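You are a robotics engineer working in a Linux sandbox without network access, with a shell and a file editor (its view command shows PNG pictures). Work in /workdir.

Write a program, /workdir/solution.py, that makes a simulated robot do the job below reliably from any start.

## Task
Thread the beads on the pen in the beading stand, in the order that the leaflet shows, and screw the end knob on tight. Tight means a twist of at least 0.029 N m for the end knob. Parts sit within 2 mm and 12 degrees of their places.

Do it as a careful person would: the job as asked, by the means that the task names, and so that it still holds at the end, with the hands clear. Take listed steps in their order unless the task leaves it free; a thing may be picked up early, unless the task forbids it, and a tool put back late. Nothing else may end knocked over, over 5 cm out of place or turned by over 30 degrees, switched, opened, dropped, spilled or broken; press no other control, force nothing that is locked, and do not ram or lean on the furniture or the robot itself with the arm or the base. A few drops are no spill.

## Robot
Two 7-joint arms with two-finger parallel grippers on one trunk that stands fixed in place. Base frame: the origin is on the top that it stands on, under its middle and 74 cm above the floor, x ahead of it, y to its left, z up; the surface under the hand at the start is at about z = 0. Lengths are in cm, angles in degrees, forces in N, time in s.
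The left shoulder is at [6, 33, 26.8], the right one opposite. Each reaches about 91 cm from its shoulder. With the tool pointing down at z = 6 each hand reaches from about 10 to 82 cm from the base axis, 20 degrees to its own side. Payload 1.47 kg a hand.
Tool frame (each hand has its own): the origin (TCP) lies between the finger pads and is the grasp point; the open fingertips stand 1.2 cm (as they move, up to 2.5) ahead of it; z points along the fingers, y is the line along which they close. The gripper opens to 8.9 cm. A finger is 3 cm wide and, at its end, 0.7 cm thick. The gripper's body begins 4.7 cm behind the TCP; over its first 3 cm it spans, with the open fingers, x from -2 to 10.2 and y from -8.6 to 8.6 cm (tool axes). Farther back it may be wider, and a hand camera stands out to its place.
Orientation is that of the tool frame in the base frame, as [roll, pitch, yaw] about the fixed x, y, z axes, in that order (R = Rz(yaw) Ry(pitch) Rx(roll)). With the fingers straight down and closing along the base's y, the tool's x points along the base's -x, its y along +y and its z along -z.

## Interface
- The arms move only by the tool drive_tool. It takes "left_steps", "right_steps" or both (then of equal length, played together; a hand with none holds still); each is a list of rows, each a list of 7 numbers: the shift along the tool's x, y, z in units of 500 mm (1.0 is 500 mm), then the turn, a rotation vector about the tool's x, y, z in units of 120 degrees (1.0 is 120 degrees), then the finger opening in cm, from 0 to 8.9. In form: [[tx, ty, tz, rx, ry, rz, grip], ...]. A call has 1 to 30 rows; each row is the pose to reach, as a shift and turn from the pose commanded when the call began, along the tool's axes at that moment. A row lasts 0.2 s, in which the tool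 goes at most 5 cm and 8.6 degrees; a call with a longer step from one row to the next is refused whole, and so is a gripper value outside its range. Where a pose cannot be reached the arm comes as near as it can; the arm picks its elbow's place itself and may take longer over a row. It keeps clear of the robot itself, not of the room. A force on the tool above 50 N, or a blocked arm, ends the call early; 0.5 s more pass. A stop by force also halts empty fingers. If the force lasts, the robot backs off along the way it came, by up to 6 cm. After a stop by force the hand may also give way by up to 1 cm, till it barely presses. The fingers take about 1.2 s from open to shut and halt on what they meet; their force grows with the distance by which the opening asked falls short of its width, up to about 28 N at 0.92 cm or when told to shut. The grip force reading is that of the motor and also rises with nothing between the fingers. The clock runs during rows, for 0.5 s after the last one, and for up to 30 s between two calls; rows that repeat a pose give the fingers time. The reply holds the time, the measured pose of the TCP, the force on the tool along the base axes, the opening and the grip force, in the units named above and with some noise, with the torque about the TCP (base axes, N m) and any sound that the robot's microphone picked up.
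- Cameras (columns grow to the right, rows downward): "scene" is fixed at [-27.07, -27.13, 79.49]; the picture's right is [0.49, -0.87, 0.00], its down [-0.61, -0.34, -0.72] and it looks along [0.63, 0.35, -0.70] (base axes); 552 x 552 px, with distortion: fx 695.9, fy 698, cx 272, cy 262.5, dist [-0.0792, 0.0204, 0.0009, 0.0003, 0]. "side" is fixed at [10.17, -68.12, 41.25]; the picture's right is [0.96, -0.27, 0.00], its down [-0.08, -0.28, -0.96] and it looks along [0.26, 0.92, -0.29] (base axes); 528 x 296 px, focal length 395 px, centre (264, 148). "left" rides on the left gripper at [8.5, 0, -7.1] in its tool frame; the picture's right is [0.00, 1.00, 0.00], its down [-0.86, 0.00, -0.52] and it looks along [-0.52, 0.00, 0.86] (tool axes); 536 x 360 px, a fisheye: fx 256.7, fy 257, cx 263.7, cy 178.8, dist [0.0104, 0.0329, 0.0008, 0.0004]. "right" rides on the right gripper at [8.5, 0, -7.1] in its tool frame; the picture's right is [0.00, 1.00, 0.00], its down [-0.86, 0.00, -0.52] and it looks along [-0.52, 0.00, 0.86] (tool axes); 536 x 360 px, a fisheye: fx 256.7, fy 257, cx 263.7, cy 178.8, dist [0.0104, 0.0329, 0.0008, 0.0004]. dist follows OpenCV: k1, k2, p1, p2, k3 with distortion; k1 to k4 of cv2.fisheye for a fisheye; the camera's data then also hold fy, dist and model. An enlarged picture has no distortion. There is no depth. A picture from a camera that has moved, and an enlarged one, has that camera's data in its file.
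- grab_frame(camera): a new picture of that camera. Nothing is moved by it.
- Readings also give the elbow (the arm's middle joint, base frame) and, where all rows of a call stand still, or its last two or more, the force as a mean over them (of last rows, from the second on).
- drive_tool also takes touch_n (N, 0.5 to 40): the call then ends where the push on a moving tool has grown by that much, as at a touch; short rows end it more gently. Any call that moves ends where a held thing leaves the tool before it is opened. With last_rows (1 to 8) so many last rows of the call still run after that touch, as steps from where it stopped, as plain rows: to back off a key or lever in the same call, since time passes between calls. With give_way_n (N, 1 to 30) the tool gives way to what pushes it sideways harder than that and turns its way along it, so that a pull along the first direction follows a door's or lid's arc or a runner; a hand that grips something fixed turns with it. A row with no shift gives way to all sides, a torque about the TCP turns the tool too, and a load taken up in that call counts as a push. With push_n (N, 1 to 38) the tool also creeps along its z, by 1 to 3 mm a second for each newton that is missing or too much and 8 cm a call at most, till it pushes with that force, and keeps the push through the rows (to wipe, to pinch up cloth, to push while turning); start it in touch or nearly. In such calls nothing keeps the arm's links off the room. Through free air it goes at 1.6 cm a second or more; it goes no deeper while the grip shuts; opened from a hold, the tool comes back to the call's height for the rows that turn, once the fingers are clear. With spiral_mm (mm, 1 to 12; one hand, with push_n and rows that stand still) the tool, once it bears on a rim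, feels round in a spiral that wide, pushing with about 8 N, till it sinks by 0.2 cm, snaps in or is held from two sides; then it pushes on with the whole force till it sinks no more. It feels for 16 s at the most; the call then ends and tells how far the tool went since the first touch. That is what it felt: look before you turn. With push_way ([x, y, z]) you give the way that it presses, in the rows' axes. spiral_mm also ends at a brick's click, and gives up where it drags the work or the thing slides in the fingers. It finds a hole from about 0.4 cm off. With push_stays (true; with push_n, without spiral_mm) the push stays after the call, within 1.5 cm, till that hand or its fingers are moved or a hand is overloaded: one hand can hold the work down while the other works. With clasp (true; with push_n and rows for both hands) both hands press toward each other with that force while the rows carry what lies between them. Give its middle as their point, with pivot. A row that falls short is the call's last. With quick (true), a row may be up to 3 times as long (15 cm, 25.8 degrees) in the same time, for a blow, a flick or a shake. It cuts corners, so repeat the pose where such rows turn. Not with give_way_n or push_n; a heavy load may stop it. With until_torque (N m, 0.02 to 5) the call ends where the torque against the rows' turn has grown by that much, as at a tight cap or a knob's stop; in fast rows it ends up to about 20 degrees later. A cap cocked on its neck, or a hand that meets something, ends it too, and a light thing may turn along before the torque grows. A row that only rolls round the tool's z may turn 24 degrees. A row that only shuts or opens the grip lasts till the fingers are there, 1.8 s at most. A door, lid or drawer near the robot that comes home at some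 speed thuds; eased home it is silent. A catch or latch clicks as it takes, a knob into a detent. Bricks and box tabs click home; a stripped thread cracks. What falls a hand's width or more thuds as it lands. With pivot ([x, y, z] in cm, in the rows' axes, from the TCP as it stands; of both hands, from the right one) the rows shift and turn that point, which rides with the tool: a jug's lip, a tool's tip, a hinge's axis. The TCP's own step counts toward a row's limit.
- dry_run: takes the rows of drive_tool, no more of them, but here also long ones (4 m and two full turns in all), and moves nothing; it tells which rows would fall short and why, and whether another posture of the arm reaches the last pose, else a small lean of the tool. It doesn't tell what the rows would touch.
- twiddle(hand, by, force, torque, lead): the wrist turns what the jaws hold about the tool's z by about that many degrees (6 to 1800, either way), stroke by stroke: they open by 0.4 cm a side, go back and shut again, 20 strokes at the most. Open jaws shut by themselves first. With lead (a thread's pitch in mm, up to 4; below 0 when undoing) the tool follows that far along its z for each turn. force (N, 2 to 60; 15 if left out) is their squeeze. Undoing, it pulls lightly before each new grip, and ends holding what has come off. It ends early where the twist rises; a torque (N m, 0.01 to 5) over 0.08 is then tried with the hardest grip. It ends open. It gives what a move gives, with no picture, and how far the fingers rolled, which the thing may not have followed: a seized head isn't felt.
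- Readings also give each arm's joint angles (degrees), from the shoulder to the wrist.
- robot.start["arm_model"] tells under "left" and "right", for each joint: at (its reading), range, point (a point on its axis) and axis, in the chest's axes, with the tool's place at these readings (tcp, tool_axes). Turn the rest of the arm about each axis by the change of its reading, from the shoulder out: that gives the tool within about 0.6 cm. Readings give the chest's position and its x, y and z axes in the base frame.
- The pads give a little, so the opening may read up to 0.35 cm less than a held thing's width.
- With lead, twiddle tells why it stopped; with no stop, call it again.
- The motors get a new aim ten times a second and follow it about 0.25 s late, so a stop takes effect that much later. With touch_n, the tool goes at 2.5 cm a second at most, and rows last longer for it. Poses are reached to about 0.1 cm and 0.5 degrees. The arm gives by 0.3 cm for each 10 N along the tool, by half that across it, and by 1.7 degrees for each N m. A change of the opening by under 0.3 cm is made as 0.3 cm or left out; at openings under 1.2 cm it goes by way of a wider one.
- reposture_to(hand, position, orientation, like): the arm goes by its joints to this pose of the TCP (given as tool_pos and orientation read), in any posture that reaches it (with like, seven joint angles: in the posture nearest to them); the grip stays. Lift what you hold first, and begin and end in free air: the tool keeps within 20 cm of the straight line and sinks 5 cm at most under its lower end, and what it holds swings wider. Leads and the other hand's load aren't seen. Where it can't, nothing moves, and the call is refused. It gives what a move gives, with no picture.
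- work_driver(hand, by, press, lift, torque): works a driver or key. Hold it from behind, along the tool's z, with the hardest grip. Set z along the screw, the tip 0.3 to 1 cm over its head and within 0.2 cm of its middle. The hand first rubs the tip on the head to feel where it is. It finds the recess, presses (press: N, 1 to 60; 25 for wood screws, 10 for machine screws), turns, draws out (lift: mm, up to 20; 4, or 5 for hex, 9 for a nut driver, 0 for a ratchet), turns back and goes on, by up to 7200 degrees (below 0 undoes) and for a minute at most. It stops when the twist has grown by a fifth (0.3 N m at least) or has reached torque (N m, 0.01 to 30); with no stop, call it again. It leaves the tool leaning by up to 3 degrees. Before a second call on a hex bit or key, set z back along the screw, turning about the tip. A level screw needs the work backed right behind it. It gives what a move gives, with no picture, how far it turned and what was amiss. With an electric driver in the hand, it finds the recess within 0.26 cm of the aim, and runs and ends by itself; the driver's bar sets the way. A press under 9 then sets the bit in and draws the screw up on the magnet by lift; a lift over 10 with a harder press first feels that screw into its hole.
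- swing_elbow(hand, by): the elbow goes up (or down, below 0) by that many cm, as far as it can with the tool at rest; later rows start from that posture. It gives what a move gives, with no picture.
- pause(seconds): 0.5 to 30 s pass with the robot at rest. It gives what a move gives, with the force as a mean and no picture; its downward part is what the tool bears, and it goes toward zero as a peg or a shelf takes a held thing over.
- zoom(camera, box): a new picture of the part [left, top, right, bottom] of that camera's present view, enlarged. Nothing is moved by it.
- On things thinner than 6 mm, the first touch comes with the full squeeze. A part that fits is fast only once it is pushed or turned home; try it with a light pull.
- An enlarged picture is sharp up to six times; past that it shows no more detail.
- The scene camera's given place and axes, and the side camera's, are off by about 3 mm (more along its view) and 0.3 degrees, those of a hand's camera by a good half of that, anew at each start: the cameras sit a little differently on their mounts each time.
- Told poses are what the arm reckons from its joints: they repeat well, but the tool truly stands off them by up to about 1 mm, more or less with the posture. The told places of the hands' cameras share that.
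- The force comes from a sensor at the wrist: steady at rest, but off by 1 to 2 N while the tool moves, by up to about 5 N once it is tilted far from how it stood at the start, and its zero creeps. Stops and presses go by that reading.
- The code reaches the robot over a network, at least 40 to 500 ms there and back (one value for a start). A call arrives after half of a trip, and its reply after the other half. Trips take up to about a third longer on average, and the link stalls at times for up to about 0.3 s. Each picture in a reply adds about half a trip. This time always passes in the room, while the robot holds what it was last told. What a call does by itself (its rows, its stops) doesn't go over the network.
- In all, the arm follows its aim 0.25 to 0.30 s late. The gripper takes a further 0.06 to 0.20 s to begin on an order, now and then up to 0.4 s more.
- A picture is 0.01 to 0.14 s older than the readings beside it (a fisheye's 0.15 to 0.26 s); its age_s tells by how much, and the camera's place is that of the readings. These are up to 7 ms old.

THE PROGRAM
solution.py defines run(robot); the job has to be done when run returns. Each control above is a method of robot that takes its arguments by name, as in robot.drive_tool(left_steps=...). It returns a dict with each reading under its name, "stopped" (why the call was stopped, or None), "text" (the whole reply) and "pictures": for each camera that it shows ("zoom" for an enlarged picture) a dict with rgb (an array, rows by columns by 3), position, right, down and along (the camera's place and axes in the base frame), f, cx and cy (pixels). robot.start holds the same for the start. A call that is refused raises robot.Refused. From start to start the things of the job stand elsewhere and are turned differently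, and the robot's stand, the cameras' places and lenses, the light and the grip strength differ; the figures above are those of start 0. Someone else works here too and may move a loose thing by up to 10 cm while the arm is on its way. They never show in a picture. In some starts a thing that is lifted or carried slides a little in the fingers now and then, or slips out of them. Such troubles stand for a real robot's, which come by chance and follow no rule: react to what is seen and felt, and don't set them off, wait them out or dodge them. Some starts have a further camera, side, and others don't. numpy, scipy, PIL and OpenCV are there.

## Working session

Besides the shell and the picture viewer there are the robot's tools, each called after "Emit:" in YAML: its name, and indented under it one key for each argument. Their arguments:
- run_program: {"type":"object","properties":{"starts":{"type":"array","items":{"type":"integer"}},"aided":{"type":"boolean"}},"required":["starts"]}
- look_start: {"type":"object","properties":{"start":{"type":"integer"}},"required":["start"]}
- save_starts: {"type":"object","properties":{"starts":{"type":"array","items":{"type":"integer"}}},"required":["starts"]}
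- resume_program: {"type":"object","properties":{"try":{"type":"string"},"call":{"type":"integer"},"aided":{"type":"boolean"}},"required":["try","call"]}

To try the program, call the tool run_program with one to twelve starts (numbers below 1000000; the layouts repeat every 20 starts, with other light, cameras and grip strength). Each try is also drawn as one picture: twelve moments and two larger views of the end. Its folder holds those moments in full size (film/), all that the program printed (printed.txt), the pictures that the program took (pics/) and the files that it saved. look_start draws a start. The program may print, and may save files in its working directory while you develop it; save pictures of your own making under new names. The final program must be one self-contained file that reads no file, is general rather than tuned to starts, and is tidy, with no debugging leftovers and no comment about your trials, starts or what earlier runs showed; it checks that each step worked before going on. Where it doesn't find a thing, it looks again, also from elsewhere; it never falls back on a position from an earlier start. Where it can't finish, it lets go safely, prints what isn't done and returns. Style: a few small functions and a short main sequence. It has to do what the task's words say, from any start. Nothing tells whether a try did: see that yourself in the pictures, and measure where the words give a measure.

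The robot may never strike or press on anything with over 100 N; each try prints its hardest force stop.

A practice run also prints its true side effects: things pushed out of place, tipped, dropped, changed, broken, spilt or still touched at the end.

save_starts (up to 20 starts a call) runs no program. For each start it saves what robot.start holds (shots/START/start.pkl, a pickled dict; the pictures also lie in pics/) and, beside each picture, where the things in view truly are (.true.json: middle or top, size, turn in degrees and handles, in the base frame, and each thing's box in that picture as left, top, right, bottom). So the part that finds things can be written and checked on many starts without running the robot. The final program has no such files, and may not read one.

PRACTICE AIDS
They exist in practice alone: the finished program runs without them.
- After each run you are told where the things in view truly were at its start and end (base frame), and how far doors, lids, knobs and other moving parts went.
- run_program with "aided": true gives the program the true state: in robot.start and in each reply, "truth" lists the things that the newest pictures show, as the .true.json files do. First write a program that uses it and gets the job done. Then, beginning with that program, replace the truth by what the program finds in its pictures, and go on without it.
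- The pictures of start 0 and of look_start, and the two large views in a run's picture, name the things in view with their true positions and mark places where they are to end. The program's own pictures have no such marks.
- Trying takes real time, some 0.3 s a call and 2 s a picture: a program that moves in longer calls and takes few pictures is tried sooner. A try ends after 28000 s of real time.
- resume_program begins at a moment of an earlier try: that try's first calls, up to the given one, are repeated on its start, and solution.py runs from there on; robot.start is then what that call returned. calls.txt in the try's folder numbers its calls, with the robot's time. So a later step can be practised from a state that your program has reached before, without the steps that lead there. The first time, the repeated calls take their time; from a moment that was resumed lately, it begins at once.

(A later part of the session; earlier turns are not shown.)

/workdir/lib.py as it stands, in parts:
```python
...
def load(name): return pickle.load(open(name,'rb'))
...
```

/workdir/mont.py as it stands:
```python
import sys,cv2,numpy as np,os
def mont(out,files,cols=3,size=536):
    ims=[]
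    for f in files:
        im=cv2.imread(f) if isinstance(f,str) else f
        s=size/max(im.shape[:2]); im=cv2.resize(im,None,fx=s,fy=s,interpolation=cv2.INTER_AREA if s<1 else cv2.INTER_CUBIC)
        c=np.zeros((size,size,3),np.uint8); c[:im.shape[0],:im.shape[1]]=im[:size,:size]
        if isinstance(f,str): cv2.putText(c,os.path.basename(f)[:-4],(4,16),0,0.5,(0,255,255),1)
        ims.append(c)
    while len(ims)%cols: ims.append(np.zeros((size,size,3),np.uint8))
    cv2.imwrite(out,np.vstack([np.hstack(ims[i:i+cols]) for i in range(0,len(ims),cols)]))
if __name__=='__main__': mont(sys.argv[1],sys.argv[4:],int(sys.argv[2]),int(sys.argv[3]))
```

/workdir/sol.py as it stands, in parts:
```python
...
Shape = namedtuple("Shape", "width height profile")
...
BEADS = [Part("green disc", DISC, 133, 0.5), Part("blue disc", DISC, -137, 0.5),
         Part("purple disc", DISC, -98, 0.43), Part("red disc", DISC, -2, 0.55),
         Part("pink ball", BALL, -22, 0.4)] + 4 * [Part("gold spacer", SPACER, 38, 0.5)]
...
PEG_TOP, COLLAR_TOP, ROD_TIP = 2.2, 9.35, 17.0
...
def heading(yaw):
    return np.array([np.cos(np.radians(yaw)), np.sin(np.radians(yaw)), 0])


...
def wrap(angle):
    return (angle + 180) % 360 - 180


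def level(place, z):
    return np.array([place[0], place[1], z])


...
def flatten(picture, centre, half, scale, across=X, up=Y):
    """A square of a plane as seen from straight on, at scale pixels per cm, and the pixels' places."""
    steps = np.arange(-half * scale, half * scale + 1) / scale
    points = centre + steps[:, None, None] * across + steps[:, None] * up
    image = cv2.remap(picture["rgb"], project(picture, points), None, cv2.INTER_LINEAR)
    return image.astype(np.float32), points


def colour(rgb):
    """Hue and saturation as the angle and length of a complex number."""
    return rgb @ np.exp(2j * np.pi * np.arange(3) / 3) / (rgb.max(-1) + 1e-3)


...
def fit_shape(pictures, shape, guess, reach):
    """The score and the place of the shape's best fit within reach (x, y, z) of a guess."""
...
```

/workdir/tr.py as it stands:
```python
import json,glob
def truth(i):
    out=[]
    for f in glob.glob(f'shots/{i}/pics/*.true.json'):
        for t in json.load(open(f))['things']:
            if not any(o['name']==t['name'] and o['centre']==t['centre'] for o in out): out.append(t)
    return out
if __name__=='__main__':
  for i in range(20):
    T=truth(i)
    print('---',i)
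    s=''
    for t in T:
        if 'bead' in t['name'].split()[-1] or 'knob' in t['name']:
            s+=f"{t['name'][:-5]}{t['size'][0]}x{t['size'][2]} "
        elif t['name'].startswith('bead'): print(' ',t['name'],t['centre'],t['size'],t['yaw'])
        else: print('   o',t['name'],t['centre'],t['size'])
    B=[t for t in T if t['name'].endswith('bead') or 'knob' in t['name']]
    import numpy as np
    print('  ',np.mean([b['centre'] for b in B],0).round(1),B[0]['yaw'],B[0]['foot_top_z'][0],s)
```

```bash
cd /workdir && grep -n "" runs/020_start42/log.txt | sed -n '1,140p' | cut -c1-200
```

```text
1:    pic z/001___init__ ()
2:    pic z/002___init__ ()
3:    #3 drive r t2.2 [37.73, -10.31, 41.97] [-179.8, 0.1, -180.0] F [0.2, -0.4, 0.3] Tz 0.0 op 8.88 j [  48  -15  -10  100   -3   94 -142]  
4:    #4 repos r t5.7 [25.0, -58.09, 43.95] [-179.7, 0.1, -0.1] F [-0.1, -0.2, 0.2] Tz 0.01 op 8.88 j [ 27 -48 -40 104 -31 113 -15]  
5:    #5 drive l t7.1 [32.93, 21.09, 42.03] [-179.9, 0.1, -179.9] F [-0.1, 0.3, -0.5] Tz -0.01 op 8.88 j [  64  -37  -24  114  -14  100 -138]  
6:    #6 repos l t11.7 [30.0, 8.02, 41.98] [179.8, -0.1, 0.1] F [-0.2, 0.4, -0.1] Tz 0.0 op 8.88 j [ 40 -23   4 108   2  95  44]  
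7:read_leaflet>  
8:    #7 drive l t13.1 [34.98, 4.93, 40.96] [-179.7, 0.2, 0.0] F [-0.3, 0.2, 0.1] Tz 0.0 op 8.88 j [ 39 -12   4 100   1  93  43]  
9:    pic z/003_survey ()
10:  match_outline  bead board 3 = (0.902 60 [23.33  3.33  0.4 ])
11:  match_outline  beading stand 3 = (0.871 0 [28.   27.67  0.8 ])
12:  match_outline  leaflet 28.333 = (0.829 -81 [47.33 19.67  0.  ])
13:    #10 drive l t20.3 [35.45, 9.1, 41.07] [-179.9, 30.1, -149.9] F [-0.2, 0.4, -0.2] Tz -0.08 op 8.88 j [ 54 -23   3 115 -29  86 -92]  
14:    pic z/004_read_leaflet ([56.22 21.07 20.  ] 165)
15:  icons [ 144.   32. -132.   31.  -23.   32. -106.   32.  -10.] [0.33 0.37 0.48 0.37 0.47 0.36 0.38 0.37 0.49]
16:  read_leaflet   = (green disc gold spacer blue disc gold spacer pink ball gold spacer purple disc gold spacer red disc)
17:    #12 drive l t23.0 [35.45, 9.15, 41.09] [179.9, 0.1, -150.0] F [0.1, 0.3, 0.1] Tz -0.01 op 8.88 j [  53  -17  -11  104   -4   93 -108]  
18:    #13 drive l t24.2 [35.46, 9.14, 41.93] [-179.9, -0.3, -150.0] F [-0.2, 0.3, 0.1] Tz 0.0 op 8.88 j [  53  -17  -12  102   -3   94 -108]  
19:    #14 repos l t27.2 [24.95, 58.03, 43.95] [179.9, 0.1, -0.1] F [0.4, 0.2, 0.1] Tz 0.01 op 8.88 j [ 27 -48 -40 105 -31 113 -15]  
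20:    #15 repos r t29.5 [29.97, -7.95, 41.97] [179.8, -0.1, 0.1] F [0.0, 0.3, 0.5] Tz 0.0 op 8.88 j [ 40 -23   4 107   2  95  44]  
21:  choose_arm    = 
22:    #16 drive r t31.3 [29.99, -8.0, 42.0] [180.0, -0.1, 0.0] F [-0.1, 0.1, 0.4] Tz 0.0 op 3.16 j [ 40 -23   4 107   2  95  44]  
23:calibrate>  
24:    #18 drive r t35.1 [28.0, 27.63, 24.01] [180.0, 0.1, 70.1] F [0.0, 0.0, 0.1] Tz 0.0 op 3.16 j [ 58  38  20  63 -12  81   6]  
25:  hover  [28.   27.67 13.  ]  None = True
26:    #19 drive r t36.3 [30.79, 26.69, 23.93] [180.0, 0.1, 70.1] F [0.2, 0.0, 0.3] Tz 0.01 op 3.16 j [ 56  39  19  62 -12  81   3]  
27:    pic z/005_find_tip ([28.   27.67 16.  ] 45)
28:    #21 drive r t38.1 [25.18, 28.71, 24.04] [180.0, 0.1, 70.1] F [0.1, 0.4, 0.0] Tz 0.0 op 3.16 j [ 61  39  20  62 -12  81   9]  
29:    pic z/006_find_tip ([28.   27.67 16.  ] 45)
30:  fit_shape ( ) ROD [28.   27.67 17.  ] (1 1 0.500) = (0.583 [27.97 27.5  17.18])
31:  find_tip   = [27.97 27.5  17.18]
32:    #24 drive r t43.1 [28.01, 27.65, 24.05] [-179.7, -0.1, -5.0] F [0.2, 0.0, 0.4] Tz 0.0 op 3.16 j [66 37  7 64 -4 79 77]  
33:  hover  [28.   27.67 13.  ]  70.067 = True
34:    #25 drive r t44.3 [27.76, 24.66, 24.03] [179.9, 0.1, -4.9] F [0.0, -0.1, 0.0] Tz 0.0 op 3.16 j [64 30  8 75 -4 76 76]  
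35:    pic z/007_find_tip ([28.   27.67 16.  ] 45)
36:    #27 drive r t46.1 [28.2, 30.65, 23.91] [-180.0, 0.1, -5.0] F [-0.2, 0.0, -0.1] Tz 0.0 op 3.16 j [68 48  7 45 -5 87 78]  
37:    pic z/008_find_tip ([28.   27.67 16.  ] 45)
38:  fit_shape ( ) ROD [28.   27.67 17.  ] (1 1 0.500) = (0.611 [27.78 27.51 17.02])
39:  find_tip   70.067 = [27.78 27.51 17.02]
40:  calibrate   = None
41:thread>  green disc 9.350 
42:pick>  green disc 
43:    #29 drive r t48.7 [28.21, 30.64, 23.95] [-180.0, 0.1, -5.0] F [0.1, 0.0, 0.2] Tz 0.0 op 2.88 j [68 48  7 45 -5 87 78]  
44:    #30 drive r t51.1 [35.42, 11.29, 41.01] [-179.8, -0.1, 0.1] F [0.1, -0.3, 0.4] Tz 0.0 op 2.88 j [52 15  6 69 -2 97 57]  
45:    pic z/009_survey ()
46:  match_outline  bead board 3 = (0.920 60 [23.67  3.67  0.4 ])
47:  match_outline  beading stand 3 = (0.894 0 [28.  28.   0.8])
48:  match_outline  leaflet 28.667 = (0.785 -81 [47.67 18.67  0.  ])
49:    pic z/010_likely_places ([23.67  3.67  0.4 ] 90)
50:  match_outline  bead board 0 [23.67  3.67  0.4 ] 17 8 = (0.864 59.500 [23.54  3.54  0.4 ])
51:  likely_places  green disc  = ([24.41  0.69  2.58] [31.19 11.39  2.58] [27.28 13.72  2.58])
52:    #34 drive r t56.3 [24.34, 0.73, 24.03] [179.9, 0.1, 61.4] F [0.1, 0.0, 0.7] Tz 0.0 op 2.88 j [ 57 -17   4 132   1  65  -1]  
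53:  hover  [24.41  0.69  4.  ]  = True
54:    #35 drive r t63.3 [24.35, 0.71, 8.92] [-180.0, 0.2, 61.4] F [-0.1, 0.1, 0.3] Tz 0.0 op 2.88 j [ 56  -2   6 145   0  37   0]  
55:    pic z/011_inspect ([24.41  0.69  2.58] 45)
56:  likeness  gold spacer [24.41  0.69  2.58] 0.500 = (-1.092 0.253 [24.08  0.19  2.45])
57:  likeness  white or black barrel [24.41  0.69  2.58] 0.500 = (-0.464 0.290 [24.42  0.61  2.85])
58:  likeness  blue disc [24.41  0.69  2.58] 0.500 = (-0.697 0.559 [24.24  0.46  2.58])
59:  likeness  end knob [24.41  0.69  2.58] 0.500 = (-0.574 0.222 [24.3   0.51  2.9 ])
60:  likeness  red disc [24.41  0.69  2.58] 0.500 = (-1.199 0.559 [24.24  0.46  2.58])
61:  likeness  pink ball [24.41  0.69  2.58] 0.500 = (-1.336 0.119 [24.56  1.21  3.09])
62:  likeness  green disc [24.41  0.69  2.58] 0.500 = (0.299 0.559 [24.24  0.46  2.58])
63:  likeness  purple disc [24.41  0.69  2.58] 0.500 = (-0.918 0.559 [24.24  0.46  2.58])
64:  inspect  green disc [24.41  0.69  2.58] = [24.24  0.46  2.58]
65:    #37 drive r t65.1 [24.21, 0.44, 7.06] [-180.0, -0.2, 61.4] F [-0.2, -0.1, 0.2] Tz 0.0 op 2.88 j [ 56   0   6 147   0  33   0]  
66:    #38 drive r t67.5 [24.27, 0.51, 3.99] [-180.0, -0.2, 61.4] F [0.0, 0.1, 0.4] Tz 0.0 op 2.88 j [ 56   5   6 148  -1  27   1]  
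67:    #39 drive r t68.9 [24.26, 0.49, 3.99] [-180.0, -0.2, 60.9] F [0.2, 0.2, 0.5] Tz 0.0 op 1.52 j [ 56   5   6 148  -1  27   1]  
68:    #40 drive r t71.0 [24.3, 0.49, 6.03] [-180.0, 0.2, 61.4] F [0.1, 0.1, 0.5] Tz -0.01 op 1.52 j [ 55   2   6 147   0  32   0]  
69:    #41 drive r t73.0 [24.24, 0.47, 23.99] [179.9, 0.3, 61.3] F [0.1, 0.2, 0.3] Tz 0.01 op 1.52 j [ 57 -17   4 132   1  65  -1]  
70:  pick  green disc  = 1.415
71:set_on_rod>  green disc 1.415 13.200 
72:    #43 drive r t75.7 [27.96, 28.05, 24.06] [-179.9, -0.2, 70.5] F [0.3, 0.3, 0.1] Tz 0.0 op 1.52 j [64 38 10 62 -6 80  3]  
73:  hover  [28. 28. 13.]  None = True
74:    #44 drive r t76.8 [30.85, 26.9, 24.1] [-179.9, -0.2, 70.0] F [-0.2, -0.1, 0.3] Tz 0.0 op 1.52 j [62 38 10 62 -6 80  0]  
75:    pic z/012_find_tip ([28. 28. 16.] 45)
76:    #46 drive r t78.7 [25.17, 29.08, 23.95] [179.8, -0.1, 70.0] F [-0.1, 0.0, 0.2] Tz 0.01 op 1.52 j [66 39 11 61 -7 81  6]  
77:    pic z/013_find_tip ([28. 28. 16.] 45)
78:  fit_shape ( ) ROD [28. 28. 17.] (1 1 0.500) = (0.580 [27.86 27.57 16.98])
79:  find_tip   = [27.86 27.57 16.98]
80:    #48 drive r t80.9 [27.86, 27.56, 22.02] [-179.9, 0.1, 70.4] F [0.0, 0.0, 0.0] Tz 0.0 op 1.52 j [63 37 11 67 -7 77  3]  
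81:    pic z/014_set_on_rod ([27.86 27.56 20.61] 40)
82:  fit_shape () DISC [27.86 27.56 20.61] (0.700 0.700 0.700) = (0.702 [27.74 27.39 20.44])
83:    #50 drive r t83.5 [27.98, 27.73, 19.59] [-179.9, 0.1, 70.3] F [0.2, 0.1, 0.7] Tz 0.0 op 1.52 j [65 38  8 69 -5 73  2]  
84:    #51 drive r t88.9 [28.03, 27.75, 13.24] [-179.9, 0.1, 69.9] F [0.0, 0.2, 0.2] Tz 0.0 op 1.52 j [64 40  8 76 -6 64  3]  
85:  set_on_rod  green disc 1.415 13.200  = [27.86 27.57 16.98]
86:    #52 drive r t90.3 [28.03, 27.75, 13.24] [-179.9, 0.1, 69.9] F [0.0, 0.2, 0.2] Tz 0.0 op 3.2 j [64 40  8 76 -6 64  3]  
87:    #53 drive r t91.8 [27.95, 27.77, 21.02] [-180.0, -0.2, 70.4] F [-0.1, -0.1, 0.4] Tz 0.0 op 3.2 j [65 37  9 68 -5 75  2]  
88:    pic z/015_thread ([27.86 27.57  9.72] 45)
89:  fit_shape () DISC [27.86 27.57  9.72] (0.400 0.400 0.150) = (0.579 [27.89 27.44  9.55])
90:  thread  green disc 9.350  = None
91:thread>  gold spacer 10.100 
92:pick>  gold spacer 
93:    #55 drive r t93.5 [27.98, 27.76, 20.97] [180.0, -0.1, 70.3] F [0.0, -0.2, 0.3] Tz 0.0 op 2.52 j [65 37  9 68 -5 75  2]  
94:    #56 drive r t94.8 [27.92, 27.7, 24.08] [180.0, -0.2, 70.3] F [0.0, 0.0, 0.3] Tz 0.0 op 2.52 j [65 37  9 63 -5 80  2]  
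95:    #57 drive r t98.2 [35.58, 11.73, 41.09] [179.9, -0.2, -0.2] F [0.1, -0.1, 0.4] Tz 0.0 op 2.52 j [59 16 -3 66  1 98 56]  
96:    pic z/016_survey ()
97:  match_outline  bead board 3 = (0.922 60 [23.67  3.67  0.4 ])
98:  match_outline  beading stand 3 = (0.868 0 [28.33 27.67  0.8 ])
99:  match_outline  leaflet 28.667 = (0.784 -81 [47.67 18.67  0.  ])
100:    pic z/017_likely_places ([23.67  3.67  0.4 ] 90)
101:  match_outline  bead board 0 [23.67  3.67  0.4 ] 17 8 = (0.870 59.500 [23.54  3.54  0.4 ])
102:  likely_places  gold spacer  = ([26.82 13.84  2.45] [24.69 10.2   2.45] [22.57  6.6   2.45])
103:    #61 drive r t102.5 [26.84, 13.82, 23.96] [179.8, 0.2, 36.2] F [0.0, 0.1, 0.4] Tz 0.0 op 2.52 j [ 62   8   5 105  -1  67  30]  
104:  hover  [26.82 13.84  4.  ]  = True
105:    #62 drive r t109.5 [26.82, 13.86, 8.95] [-180.0, -0.2, 36.1] F [-0.1, 0.1, 0.1] Tz 0.0 op 2.52 j [ 64  18   2 118  -1  44  31]  
106:    pic z/018_inspect ([26.82 13.84  2.45] 45)
107:  likeness  gold spacer [26.82 13.84  2.45] 0.500 = (0.407 0.667 [26.65 13.71  2.45])
108:  likeness  white or black barrel [26.82 13.84  2.45] 0.500 = (-0.535 0.355 [27.02 14.01  2.85])
109:  likeness  blue disc [26.82 13.84  2.45] 0.500 = (-1.606 0.194 [26.36 13.58  2.58])
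110:  likeness  end knob [26.82 13.84  2.45] 0.500 = (-0.563 0.299 [27.05 14.    2.9 ])
111:  likeness  red disc [26.82 13.84  2.45] 0.500 = (-0.424 0.194 [26.36 13.58  2.58])
112:  likeness  pink ball [26.82 13.84  2.45] 0.500 = (-0.675 0.122 [26.19 13.8   3.09])
113:  likeness  green disc [26.82 13.84  2.45] 0.500 = (-1.210 0.194 [26.36 13.58  2.58])
114:  likeness  purple disc [26.82 13.84  2.45] 0.500 = (-1.316 0.194 [26.36 13.58  2.58])
115:  inspect  gold spacer [26.82 13.84  2.45] = [26.65 13.71  2.45]
116:    #64 drive r t111.4 [26.61, 13.76, 7.0] [179.9, 0.1, 36.1] F [-0.1, 0.1, 0.3] Tz 0.0 op 2.52 j [ 64  20   2 118  -1  41  31]  
117:    #65 drive r t113.8 [26.67, 13.74, 4.03] [-180.0, 0.1, 36.1] F [0.1, -0.2, 0.4] Tz 0.0 op 2.52 j [ 64  24   2 119  -1  37  31]  
118:    #66 drive r t115.4 [26.68, 13.73, 4.04] [-180.0, 0.1, 35.6] F [0.0, -0.5, 0.6] Tz 0.0 op 1.16 j [ 64  24   2 119  -1  37  32]  
119:    #67 drive r t117.4 [26.66, 13.67, 6.05] [-180.0, 0.1, 36.1] F [0.2, 0.2, 0.3] Tz -0.01 op 1.16 j [ 64  22   2 119  -1  40  31]  
120:    #68 drive r t119.4 [26.69, 13.56, 23.95] [-179.9, -0.3, 36.1] F [0.1, -0.2, 0.2] Tz 0.0 op 1.16 j [ 62   7   4 107  -1  66  30]  
121:  pick  gold spacer  = 1.590
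122:set_on_rod>  gold spacer 1.590 13.200 
123:    #70 drive r t121.9 [28.22, 27.7, 24.01] [180.0, -0.1, 69.9] F [0.1, 0.1, 0.4] Tz -0.01 op 1.16 j [66 37  7 63 -4 80  2]  
124:  hover  [28.33 27.67 13.  ]  None = True
125:    #71 drive r t123.1 [31.25, 26.65, 23.98] [-180.0, -0.1, 69.8] F [0.1, -0.2, 0.5] Tz 0.0 op 1.16 j [63 38  6 62 -4 80 -1]  
126:    pic z/019_find_tip ([28.33 27.67 16.  ] 45)
127:    #73 drive r t124.9 [25.48, 28.67, 24.03] [-179.7, 0.4, 69.9] F [0.3, -0.3, 0.3] Tz 0.0 op 1.16 j [68 38  8 61 -4 81  5]  
128:    pic z/020_find_tip ([28.33 27.67 16.  ] 45)
129:  fit_shape ( ) ROD [28.33 27.67 17.  ] (1 1 0.500) = (0.575 [27.92 27.61 16.93])
130:  find_tip   = [27.92 27.61 16.93]
131:    #75 drive r t127.3 [27.96, 27.62, 22.03] [179.9, -0.3, 69.5] F [0.1, -0.1, 0.3] Tz 0.0 op 1.16 j [66 37  7 67 -4 76  3]  
132:    pic z/021_set_on_rod ([27.96 27.62 20.44] 40)
133:  fit_shape () SPACER [27.96 27.62 20.44] (0.700 0.700 0.700) = (0.534 [27.82 27.45 20.2 ])
134:    #77 drive r t129.9 [28.04, 27.8, 19.72] [180.0, 0.2, 70.0] F [-0.1, -0.2, 0.7] Tz 0.0 op 1.16 j [65 38  7 69 -5 74  2]  
135:    #78 drive r t135.3 [28.07, 27.81, 13.22] [180.0, 0.2, 70.0] F [-0.1, -0.2, 0.4] Tz 0.0 op 1.16 j [65 40  7 75 -5 65  3]  
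136:  set_on_rod  gold spacer 1.590 13.200  = [27.92 27.61 16.93]
137:    #79 drive r t136.7 [28.07, 27.81, 13.22] [-180.0, 0.2, 69.5] F [0.0, -0.2, 0.4] Tz 0.0 op 3.25 j [65 40  7 75 -5 65  3]  
138:    #80 drive r t138.3 [28.06, 27.75, 21.02] [179.9, -0.3, 70.0] F [0.0, -0.3, 0.3] Tz 0.0 op 3.25 j [65 37  8 68 -5 75  3]  
139:    pic z/022_thread ([27.92 27.61 10.35] 45)
140:  fit_shape () SPACER [27.92 27.61 10.35] (0.400 0.400 0.150) = (0.640 [27.94 27.78 10.5 ])
```

View /workdir/start0/pics/000_scene.png

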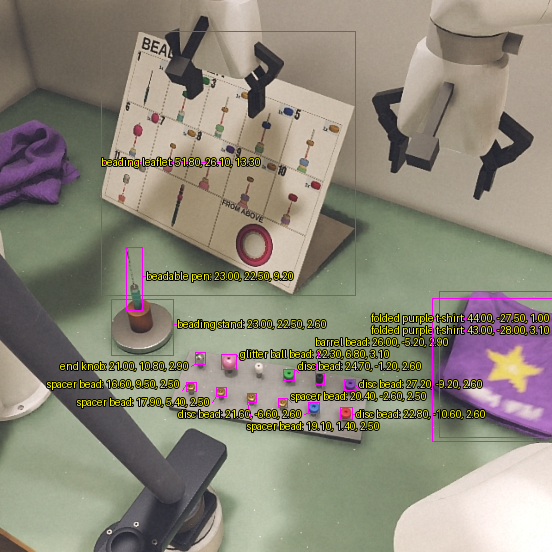

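```bash
cd /workdir && awk '/^fasten>/{p=1} p' runs/020_start52/log.txt | cut -c1-170 | sed -n '28,75p'; echo ...; grep -n "twist" runs/020_start52/log.txt | head -40; ls runs/020_start52; python - <<'E'
from tr import truth
for t in truth(0): print(t)
E
```

```text
  hover  [27.59 -5.16  4.85]  = True
    #282 drive l t429.3 [27.51, -5.17, 8.98] [-180.0, 0.0, -60.5] F [0.3, -0.2, -0.1] Tz -0.01 op 2.69 j [-18  40  83 130 -51  56  36]  
    pic z/076_inspect ([27.59 -5.16  2.9 ] 45)
  likeness  red disc [27.59 -5.16  2.9 ] 0.500 = (-0.878 0.236 [27.65 -4.9   2.58])
  likeness  purple disc [27.59 -5.16  2.9 ] 0.500 = (-0.740 0.236 [27.65 -4.9   2.58])
  likeness  end knob [27.59 -5.16  2.9 ] 0.500 = (0.184 0.444 [27.68 -5.1   2.9 ])
  likeness  green disc [27.59 -5.16  2.9 ] 0.500 = (-0.678 0.236 [27.65 -4.9   2.58])
  likeness  pink ball [27.59 -5.16  2.9 ] 0.500 = (-0.632 0.187 [27.11 -4.88  3.09])
  likeness  white or black barrel [27.59 -5.16  2.9 ] 0.500 = (0.025 0.285 [27.51 -4.72  2.85])
  likeness  gold spacer [27.59 -5.16  2.9 ] 0.500 = (-0.333 0.586 [27.43 -4.66  2.45])
  likeness  blue disc [27.59 -5.16  2.9 ] 0.500 = (-0.845 0.236 [27.65 -4.9   2.58])
  inspect  end knob [27.59 -5.16  2.9 ] = [27.68 -5.1   2.9 ]
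    #284 drive l t430.7 [27.72, -5.08, 7.02] [-179.9, 0.0, -60.5] F [0.0, -0.3, -0.2] Tz -0.01 op 2.69 j [-15  41  78 131 -53  54  37]  
    #285 drive l t432.6 [27.68, -5.09, 4.88] [-180.0, 0.0, -60.4] F [0.1, -0.3, 0.2] Tz 0.0 op 2.69 j [-13  43  74 131 -56  52  39]  
    #286 drive l t434.0 [27.69, -5.09, 4.88] [-180.0, 0.0, -60.4] F [0.2, -0.4, 0.0] Tz -0.01 op 1.33 j [-13  43  75 131 -56  52  39]  
    #287 drive l t435.8 [27.72, -5.11, 6.9] [-180.0, 0.0, -60.4] F [0.1, -0.4, -0.4] Tz -0.01 op 1.33 j [-15  41  78 131 -53  54  38]  
    #288 drive l t437.7 [27.71, -5.11, 23.98] [179.9, 0.1, -60.5] F [-0.2, -0.5, -0.4] Tz 0.0 op 1.33 j [-30  38 106 119 -38  76  30]  
  pick  end knob  = 1.980
set_on_rod>  end knob 1.980 inf 
    #290 drive l t439.4 [23.07, 7.66, 23.95] [-179.8, -0.1, -56.5] F [0.3, -0.2, 0.0] Tz 0.0 op 1.33 j [-59  56 132 142 -39  84  37]  
  hover  [23.    7.67 13.  ]  None = True
    #291 drive l t440.4 [20.49, 5.97, 24.01] [179.7, -0.1, -56.0] F [0.1, -0.4, -0.3] Tz 0.0 op 1.33 j [-56  54 133 142 -37  82  41]  
    pic z/077_find_tip ([23.    7.67 16.  ] 45)
    #293 drive l t441.9 [25.5, 9.4, 23.99] [-179.8, 0.4, -56.0] F [0.0, -0.5, -0.1] Tz -0.01 op 1.33 j [-61  58 130 141 -40  87  34]  
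    pic z/078_find_tip ([23.    7.67 16.  ] 45)
  fit_shape ( ) ROD [23.    7.67 17.  ] (1 1 0.500) = (0.510 [23.01  7.56 17.15])
  find_tip   = [23.01  7.56 17.15]
    #295 drive l t443.6 [23.01, 7.53, 22.02] [179.8, -0.2, -56.1] F [-0.1, -0.2, -0.2] Tz 0.0 op 1.33 j [-59  57 129 145 -41  82  38]  
    pic z/079_set_on_rod ([23.01  7.53 20.04] 40)
  fit_shape () CAP [23.01  7.53 20.04] (0.700 0.700 0.700) = (0.485 [23.21  7.47 20.21])
    #297 drive l t445.6 [22.76, 7.62, 20.36] [179.8, -0.2, -56.1] F [0.1, -0.2, -0.4] Tz -0.01 op 1.33 j [-59  57 128 147 -42  79  39]  
    #298 drive l t447.4 [22.86, 7.6, 19.3] [-179.7, -0.1, -56.1] F [0.3, -0.2, 0.3] Tz -0.01 op 1.33 j [-59  56 126 148 -43  78  39] STOP stopped in row 6 (left hand): th
  set_on_rod  end knob 1.980 inf  = [23.01  7.56 17.15]
screw_down>  [23.01  7.56 17.15] 
    #299 drive l t448.9 [22.87, 7.59, 19.3] [-179.8, 0.4, -56.1] F [0.1, -0.2, -0.1] Tz -0.01 op 2.45 j [-59  56 126 148 -43  78  39]  
    #300 drive l t449.9 [23.02, 7.58, 19.2] [-179.7, -0.1, -56.1] F [0.1, -0.4, -0.1] Tz -0.01 op 2.45 j [-59  56 126 148 -44  78  39]  
  free_yaws  [23.01  7.56 19.2 ]  = (33.864 -146.136)
    #313 drive l t455.0 [23.01, 7.53, 19.22] [179.9, 0.0, 33.6] F [-0.1, -0.4, -0.2] Tz 0.0 op 2.45 j [-76  42 137 150 -30  67 116]  
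    #314 drive l t456.6 [23.01, 7.53, 19.22] [179.9, 0.1, 33.6] F [0.0, -0.1, 0.2] Tz 0.0 op 1.33 j [-76  42 137 150 -30  67 116]  
    #315 drive l t460.9 [23.03, 7.56, 19.2] [-179.9, -0.4, -146.3] F [0.2, -0.6, 0.3] Tz -0.01 op 1.33 j [-46  74 122 146 -55  93 -40]  
    #316 drive l t462.1 [23.03, 7.57, 19.19] [-179.9, -0.4, -146.4] F [0.2, 0.0, -0.2] Tz -0.01 op 2.45 j [-46  74 122 146 -55  93 -41]  
    #317 drive l t468.6 [22.98, 7.53, 19.19] [-179.9, -0.4, 22.5] F [0.4, -0.3, -0.1] Tz 0.0 op 2.45 j [-74  43 136 150 -31  68 106]  
    #318 drive l t469.8 [23.04, 7.6, 19.2] [179.9, 0.4, 33.7] F [-0.3, -0.4, -0.1] Tz -0.01 op 2.45 j [-76  42 137 150 -29  67 115]  
    #319 drive l t471.3 [23.03, 7.6, 19.2] [179.9, 0.4, 33.7] F [-0.1, -0.3, -0.1] Tz -0.01 op 1.33 j [-76  42 137 150 -29  67 115]  
    #320 drive l t475.6 [23.0, 7.56, 19.17] [-179.8, -0.2, -146.7] F [0.3, -0.5, 0.1] Tz -0.01 op 1.33 j [-46  74 122 146 -55  92 -41]  
    #321 drive l t476.9 [22.99, 7.56, 19.17] [-179.8, -0.2, -146.6] F [0.0, 0.0, 0.2] Tz -0.01 op 2.45 j [-46  74 122 146 -55  92 -41]  
    #322 drive l t483.3 [23.04, 7.56, 19.25] [-179.7, 0.1, 22.5] F [0.0, -0.1, 0.0] Tz -0.01 op 2.45 j [-74  43 136 149 -31  68 106]  
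    #323 drive l t484.5 [23.01, 7.57, 19.18] [179.8, 0.0, 33.8] F [0.2, 0.1, 0.0] Tz 0.0 op 2.45 j [-76  42 137 150 -30  67 116]  
...
633:  twist -0.006
640:  twist -0.004
649:  twist 0.01
656:  twist -0.002
665:  twist -0.004
672:  twist -0.004
681:  twist -0.004
688:  twist -0.002
697:  twist -0.006
704:  twist -0.006
713:  twist 0.0
720:  twist 0.0
729:  twist -0.008
736:  twist -0.008
745:  twist -0.008
752:  twist -0.008
761:  twist -0.002
768:  twist 0.0
777:  twist 0.0
784:  twist 0.0
793:  twist -0.004
800:  twist 0.0
809:  twist 0.0
816:  twist 0.0
825:  twist -0.006
832:  twist 0.0
841:  twist -0.004
848:  twist -0.004
857:  twist 0.022
864:  twist 0.0
873:  twist 0.02
880:  twist -0.002
889:  twist 0.002
896:  twist -0.002
905:  twist -0.004
912:  twist -0.008
921:  twist 0.0
928:  twist 0.002
937:  twist 0.0
944:  twist 0.0
calls.txt
film
film.png
log.txt
pics
printed.txt
sol_used.py
solution.py
z
{'name': 'beadable pen', 'centre': [23.0, 22.5, 9.2], 'size': [1.1, 1.3, 15.6], 'yaw': -90.0, 'tilt': 0, 'foot_top_z': [1.4, 17.0], 'box': [211, 137, 217, 184]}
{'name': 'disc bead', 'centre': [24.7, -1.2, 2.6], 'size': [1.5, 1.5, 0.8], 'yaw': 107.0, 'tilt': 0, 'foot_top_z': [2.2, 3.0], 'box': [238, 235, 246, 241]}
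{'name': 'spacer bead', 'centre': [16.6, 9.5, 2.5], 'size': [1.2, 1.2, 0.5], 'yaw': 107.0, 'tilt': 0, 'foot_top_z': [2.2, 2.7]}
{'name': 'disc bead', 'centre': [21.6, -6.6, 2.6], 'size': [1.5, 1.5, 0.8], 'yaw': 107.0, 'tilt': 0, 'foot_top_z': [2.2, 3.0], 'box': [227, 251, 236, 258]}
{'name': 'spacer bead', 'centre': [17.9, 5.4, 2.5], 'size': [1.2, 1.2, 0.5], 'yaw': 107.0, 'tilt': 0, 'foot_top_z': [2.2, 2.7]}
{'name': 'glitter ball bead', 'centre': [22.3, 6.8, 3.1], 'size': [2.1, 2.1, 1.8], 'yaw': 107.0, 'tilt': 0, 'foot_top_z': [2.2, 4.1], 'box': [218, 214, 227, 224]}
{'name': 'spacer bead', 'centre': [19.1, 1.4, 2.5], 'size': [1.2, 1.2, 0.5], 'yaw': 107.0, 'tilt': 0, 'foot_top_z': [2.2, 2.7]}
{'name': 'disc bead', 'centre': [27.2, -9.2, 2.6], 'size': [1.5, 1.5, 0.8], 'yaw': 107.0, 'tilt': 0, 'foot_top_z': [2.2, 3.0], 'box': [262, 254, 270, 262]}
{'name': 'spacer bead', 'centre': [20.4, -2.6, 2.5], 'size': [1.2, 1.2, 0.5], 'yaw': 107.0, 'tilt': 0, 'foot_top_z': [2.2, 2.7]}
{'name': 'disc bead', 'centre': [22.8, -10.6, 2.6], 'size': [1.5, 1.5, 0.8], 'yaw': 107.0, 'tilt': 0, 'foot_top_z': [2.2, 3.0], 'box': [239, 262, 248, 270]}
{'name': 'end knob', 'centre': [21.0, 10.8, 2.9], 'size': [1.3, 1.3, 1.4], 'yaw': 107.0, 'tilt': 0, 'foot_top_z': [2.2, 3.6], 'box': [211, 209, 217, 216]}
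{'name': 'beading leaflet', 'centre': [51.8, 26.1, 13.3], 'size': [42.0, 19.3, 26.5], 'yaw': -96.0, 'tilt': 0, 'foot_top_z': [0.0, 26.5], 'box': [269, 86, 382, 222]}
{'name': 'barrel bead', 'centre': [26.0, -5.2, 2.9], 'size': [1.1, 1.1, 1.3], 'yaw': 107.0, 'tilt': 0, 'foot_top_z': [2.2, 3.5], 'box': [250, 242, 256, 250]}
{'name': 'folded purple t-shirt', 'centre': [43.0, -28.0, 3.1], 'size': [18.9, 22.9, 2.1], 'yaw': -89.0, 'tilt': 0, 'foot_top_z': [2.1, 4.2], 'box': [318, 261, 461, 296]}
{'name': 'beading stand', 'centre': [23.0, 22.5, 2.6], 'size': [9.2, 9.2, 5.2], 'yaw': -90.0, 'tilt': 0, 'foot_top_z': [0.0, 5.2], 'box': [196, 181, 233, 210]}
{'name': 'folded purple t-shirt', 'centre': [44.0, -27.5, 1.0], 'size': [18.9, 22.9, 2.1], 'yaw': -91.0, 'tilt': 0, 'foot_top_z': [-0.2, 2.2]}
```

```bash
cd /workdir && cat > t7.py <<'E'
from lib import load,fk
import glob,time,re,sys
import sol
from sol import *
np.set_printoptions(suppress=True,precision=2,linewidth=220,sign=' ',floatmode='fixed')
for L in (1.2,0.8,0.6):
  R=Shape(0.24,L,((0.117,-L),(0.117,-0.1),(0.04,0)))
  print('L',L)
  for d in sorted(glob.glob(sys.argv[1])):
    F=sorted(glob.glob(d+'/z/*_find_tip.pkl')); a=[];b=[];am=[];bm=[]
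    for k in range(4,min(len(F)-1,24),2):
        cs=[load(F[k]),load(F[k+1])]; g=cs[0]['args'][0]+Z
        s,P=fit_shape(cs,R,g,(1,1,0)); a.append(s); am.append(min(fit_shape([c],R,P,(.06,.06,0))[0] for c in cs))
        o=[fit_shape(cs,R,g+2*heading(t),(1,1,0)) for t in (0,90,180,270)]
        b.append(max(x[0] for x in o)); bm.append(max(min(fit_shape([c],R,x[1],(.06,.06,0))[0] for c in cs) for x in o))
    print(d,'\n  rod   ',np.array(a),' min',np.array(am),'\n  absent',np.array(b),' min',np.array(bm))
E
python t7.py 'runs/020*'; python mont.py v/a.png 6 260 $(ls runs/020_start42/z/*find_tip.jpg | sed -n '5,6p;13,14p;23,24p') $(ls runs/020_start52/z/*find_tip.jpg | sed -n '5,6p;13,14p;23,24p') $(ls runs/020_start42/z/*_thread.jpg | sed -n '1,2p;5,6p;8,9p') $(ls runs/020_start52/z/*_thread.jpg | sed -n '1,2p;5,6p;8,9p')
```

```text
L 1.2
runs/020_start42 
  rod    [ 0.57  0.53  0.48  0.50  0.45  0.44  0.55  0.55  0.61  0.39]  min [ 0.45  0.47  0.42  0.39  0.38  0.43  0.57  0.62  0.66  0.40] 
  absent [ 0.30  0.28  0.32  0.32  0.30  0.32  0.25  0.27  0.25  0.26]  min [ 0.13  0.13  0.17  0.16  0.15  0.14  0.18  0.22  0.19  0.21]
runs/020_start44 
  rod    [ 0.63  0.62  0.62  0.64  0.64  0.50  0.63  0.56  0.63  0.39]  min [ 0.62  0.61  0.62  0.62  0.61  0.60  0.61  0.58  0.62  0.43] 
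  absent [ 0.33  0.19  0.21  0.22  0.23  0.22  0.21  0.22  0.22  0.23]  min [ 0.18  0.20  0.17  0.18  0.19  0.22  0.21  0.20  0.22  0.22]
runs/020_start52 
  rod    [ 0.58  0.49  0.48  0.48  0.57  0.54  0.53  0.56  0.57  0.40]  min [ 0.54  0.41  0.42  0.48  0.56  0.54  0.60  0.55  0.57  0.46] 
  absent [ 0.29  0.27  0.25  0.25  0.21  0.18  0.20  0.14  0.15  0.14]  min [ 0.26  0.10  0.12  0.24  0.12  0.13  0.18  0.04  0.05  0.03]
runs/020_start57 
  rod    [ 0.48  0.48  0.48  0.40  0.37  0.42  0.48  0.40]  min [ 0.47  0.49  0.44  0.42  0.41  0.44  0.53  0.43] 
  absent [ 0.24  0.24  0.23  0.25  0.27  0.22  0.21  0.21]  min [ 0.10  0.12  0.09  0.11  0.14  0.20  0.20  0.19]
L 0.8
runs/020_start42 
  rod    [ 0.52  0.46  0.43  0.44  0.40  0.39  0.51  0.49  0.51  0.49]  min [ 0.42  0.40  0.39  0.32  0.32  0.39  0.53  0.57  0.54  0.52] 
  absent [ 0.25  0.24  0.27  0.26  0.25  0.23  0.29  0.23  0.22  0.25]  min [ 0.22  0.06  0.13  0.14  0.10  0.19  0.14  0.19  0.19  0.24]
runs/020_start44 
  rod    [ 0.58  0.58  0.57  0.61  0.58  0.43  0.58  0.56  0.52  0.49]  min [ 0.56  0.55  0.58  0.58  0.57  0.55  0.57  0.58  0.50  0.58] 
  absent [ 0.33  0.19  0.22  0.23  0.24  0.24  0.27  0.23  0.24  0.23]  min [ 0.18  0.18  0.17  0.19  0.18  0.17  0.22  0.22  0.23  0.24]
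runs/020_start52 
  rod    [ 0.51  0.43  0.44  0.44  0.51  0.49  0.47  0.49  0.46  0.48]  min [ 0.50  0.38  0.38  0.43  0.51  0.50  0.54  0.53  0.43  0.51] 
  absent [ 0.21  0.22  0.21  0.23  0.18  0.22  0.16  0.15  0.14  0.15]  min [ 0.08  0.09  0.11  0.22  0.10  0.15  0.15  0.04  0.05  0.03]
runs/020_start57 
  rod    [ 0.43  0.39  0.43  0.33  0.30  0.35  0.41  0.32]  min [ 0.40  0.42  0.38  0.38  0.38  0.40  0.46  0.22] 
  absent [ 0.21  0.21  0.21  0.22  0.21  0.24  0.21  0.21]  min [ 0.09  0.15  0.13  0.14  0.16  0.15  0.21  0.17]
L 0.6
runs/020_start42 
  rod    [ 0.50  0.43  0.38  0.40  0.34  0.34  0.48  0.46  0.47  0.60]  min [ 0.37  0.41  0.35  0.28  0.30  0.33  0.48  0.53  0.48  0.61] 
  absent [ 0.23  0.21  0.22  0.20  0.24  0.23  0.26  0.20  0.21  0.25]  min [ 0.25  0.15  0.15  0.10  0.11  0.18  0.14  0.20  0.16  0.21]
runs/020_start44 
  rod    [ 0.55  0.52  0.54  0.55  0.53  0.38  0.53  0.53  0.50  0.58]  min [ 0.55  0.52  0.53  0.52  0.53  0.52  0.53  0.54  0.49  0.62] 
  absent [ 0.30  0.17  0.17  0.20  0.24  0.19  0.24  0.20  0.21  0.18]  min [ 0.16  0.17  0.16  0.17  0.18  0.19  0.20  0.22  0.15  0.17]
runs/020_start52 
  rod    [ 0.48  0.40  0.41  0.40  0.47  0.44  0.42  0.46  0.40  0.53]  min [ 0.46  0.36  0.37  0.40  0.46  0.45  0.50  0.51  0.47  0.63] 
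  absent [ 0.19  0.21  0.18  0.16  0.18  0.18  0.20  0.14  0.14  0.15]  min [ 0.06  0.09  0.11  0.06  0.10  0.12  0.09  0.04  0.04  0.20]
runs/020_start57 
  rod    [ 0.37  0.34  0.37  0.29  0.26  0.30  0.38  0.24]  min [ 0.36  0.39  0.34  0.36  0.36  0.38  0.40  0.26] 
  absent [ 0.19  0.19  0.18  0.20  0.17  0.24  0.19  0.19]  min [ 0.15  0.13  0.09  0.13  0.10  0.15  0.24  0.20]
```

View /workdir/v/a.png

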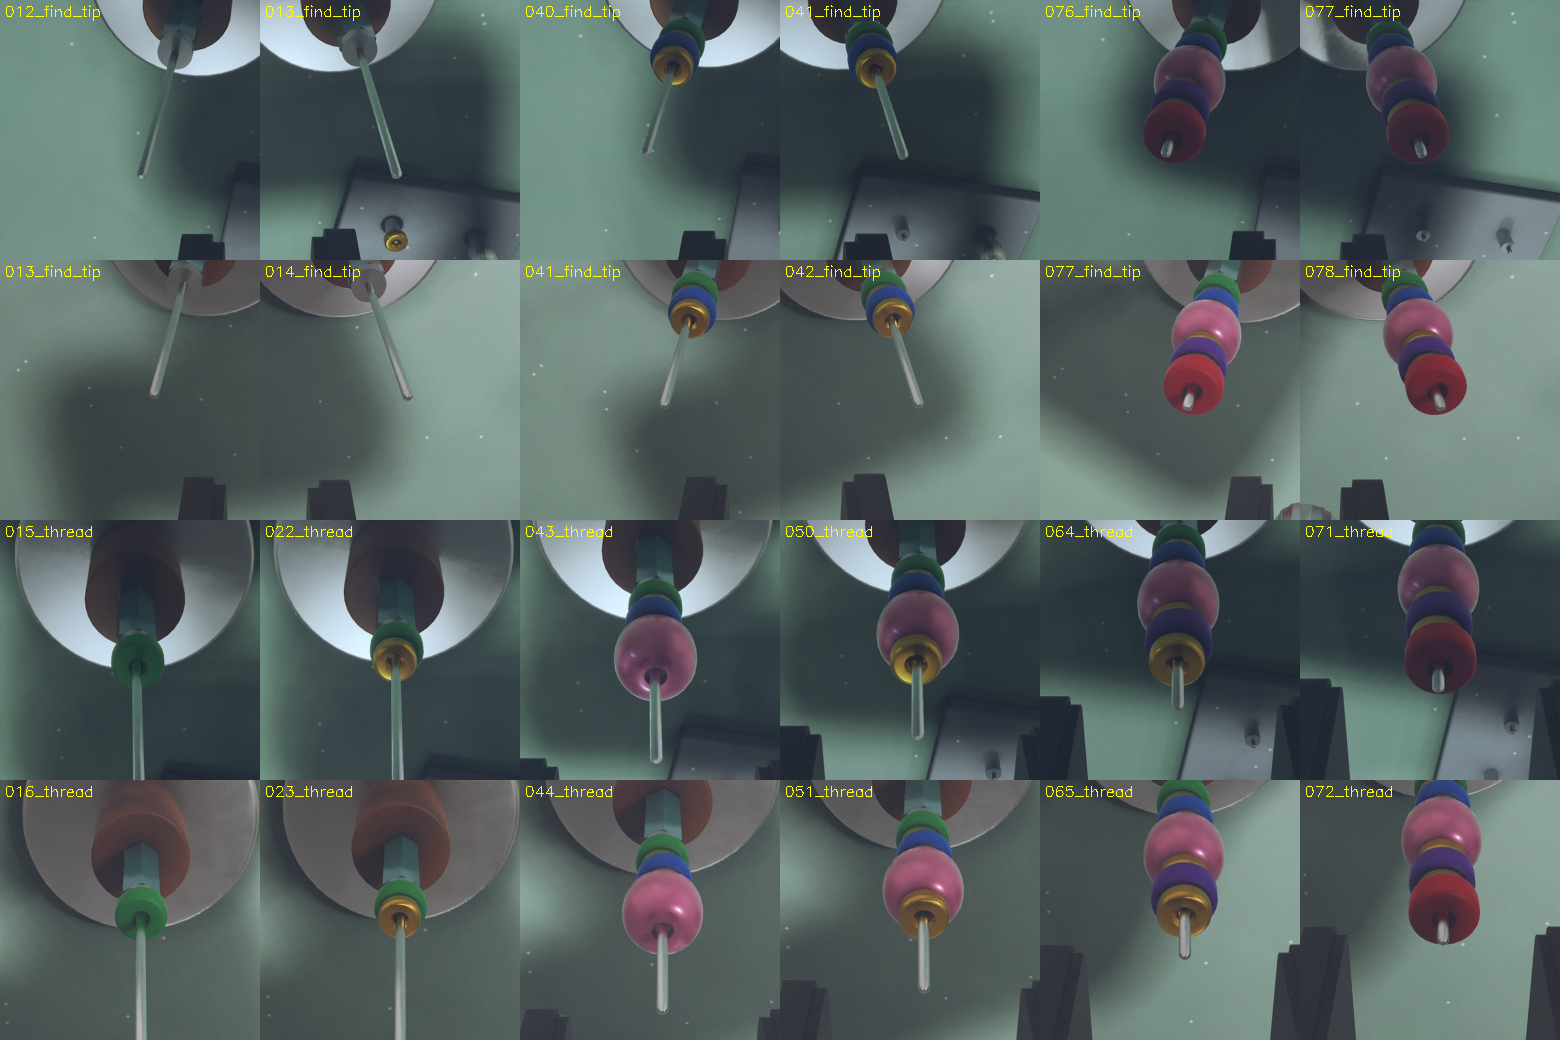

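```bash
cd /workdir && cat > t8.py <<'E'
from lib import load,fk
import glob,time,re,sys
from sol import *
np.set_printoptions(suppress=True,precision=2,linewidth=220,sign=' ',floatmode='fixed')
O=[BEADS[i] for i in (0,5,1,5,4,5,2,5,3)]
tops=COLLAR_TOP+np.r_[0,np.cumsum([b.shape.height for b in O])]
def m(c,b,g):
    s,P=fit_shape([c],b.shape,g,(.4,.4,.15)); col=colour(np.median(flatten(c,P,0.45,12)[0],(0,1)))
    return s,wrap(np.angle(col,deg=True)-b.hue),abs(col)
for d in sorted(glob.glob(sys.argv[1])):
    F=sorted(glob.glob(d+'/z/*_thread.pkl')); a=[];b=[]
    for i,f in enumerate(F[:9]):
        c=load(f); g=c['args'][0]
        a.append(m(c,O[i],g))
        if i<8: b.append(m(c,O[i+1],level(g,tops[i+1]+O[i+1].shape.height/2)))
    if a:
      a=np.array(a).T;b=np.array(b).T
      print(d,'\n  there ',a[0],a[1].round().astype(int),a[2],'\n  absent      ',b[0],b[1].round().astype(int),b[2])
E
python t8.py 'runs/0[12][09]*'
```

```text
runs/019_start41 
  there  [ 0.62  0.61  0.69  0.64  0.70  0.60  0.68  0.67  0.76] [ 27 -17   4 -19 -12 -17 -14 -17 -29] [ 0.33  0.23  0.45  0.23  0.30  0.24  0.37  0.24  0.31] 
  absent       [ 0.27  0.38  0.29  0.04  0.28  0.18  0.28  0.27] [ 124  160 -171  136  -78  113 -148   90] [ 0.32  0.17  0.45  0.09  0.27  0.25  0.36  0.11]
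runs/020_start42 
  there  [ 0.58  0.64  0.60  0.67  0.76  0.56  0.54  0.65  0.71] [ 27   4   1   6 -24  10 -24   1 -51] [ 0.42  0.31  0.54  0.34  0.29  0.33  0.42  0.25  0.27] 
  absent       [ 0.27  0.41  0.33  0.09  0.29  0.22  0.27  0.20] [ 122 -175 -175 -151  -81  130 -158   50] [ 0.41  0.20  0.52  0.21  0.28  0.24  0.42  0.20]
runs/020_start44 
  there  [ 0.65  0.62  0.68  0.67  0.66  0.56  0.68  0.62  0.72] [ 24  -8   4  -9  -8  -9 -14  -8 -26] [ 0.36  0.33  0.49  0.33  0.34  0.34  0.39  0.36  0.33] 
  absent       [ 0.26  0.34  0.26  0.13  0.26  0.17  0.25  0.26] [ 118  172 -170  170  -71  121 -148   20] [ 0.34  0.29  0.49  0.14  0.31  0.35  0.39  0.21]
runs/020_start52 
  there  [ 0.62  0.64  0.66  0.66  0.72  0.56  0.67  0.66  0.78] [  9  -8   5  -7  -1  -8  -8  -8 -16] [ 0.41  0.42  0.54  0.40  0.38  0.40  0.41  0.38  0.37] 
  absent       [ 0.26  0.43  0.28  0.11  0.25  0.21  0.24  0.38] [ 105  174 -171   47  -64   96 -143   24] [ 0.41  0.37  0.54  0.10  0.34  0.37  0.42  0.29]
runs/020_start57 
  there  [ 0.62  0.64  0.69  0.69  0.69  0.61  0.72  0.69] [ 15 -13   3 -13  -3 -13 -12  -9] [ 0.38  0.28  0.50  0.29  0.34  0.30  0.38  0.27] 
  absent       [ 0.25  0.37  0.28  0.04  0.25  0.22  0.27  0.40] [ 111  165 -172  158  -69  123 -148   24] [ 0.38  0.25  0.50  0.13  0.30  0.30  0.38  0.23]
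```

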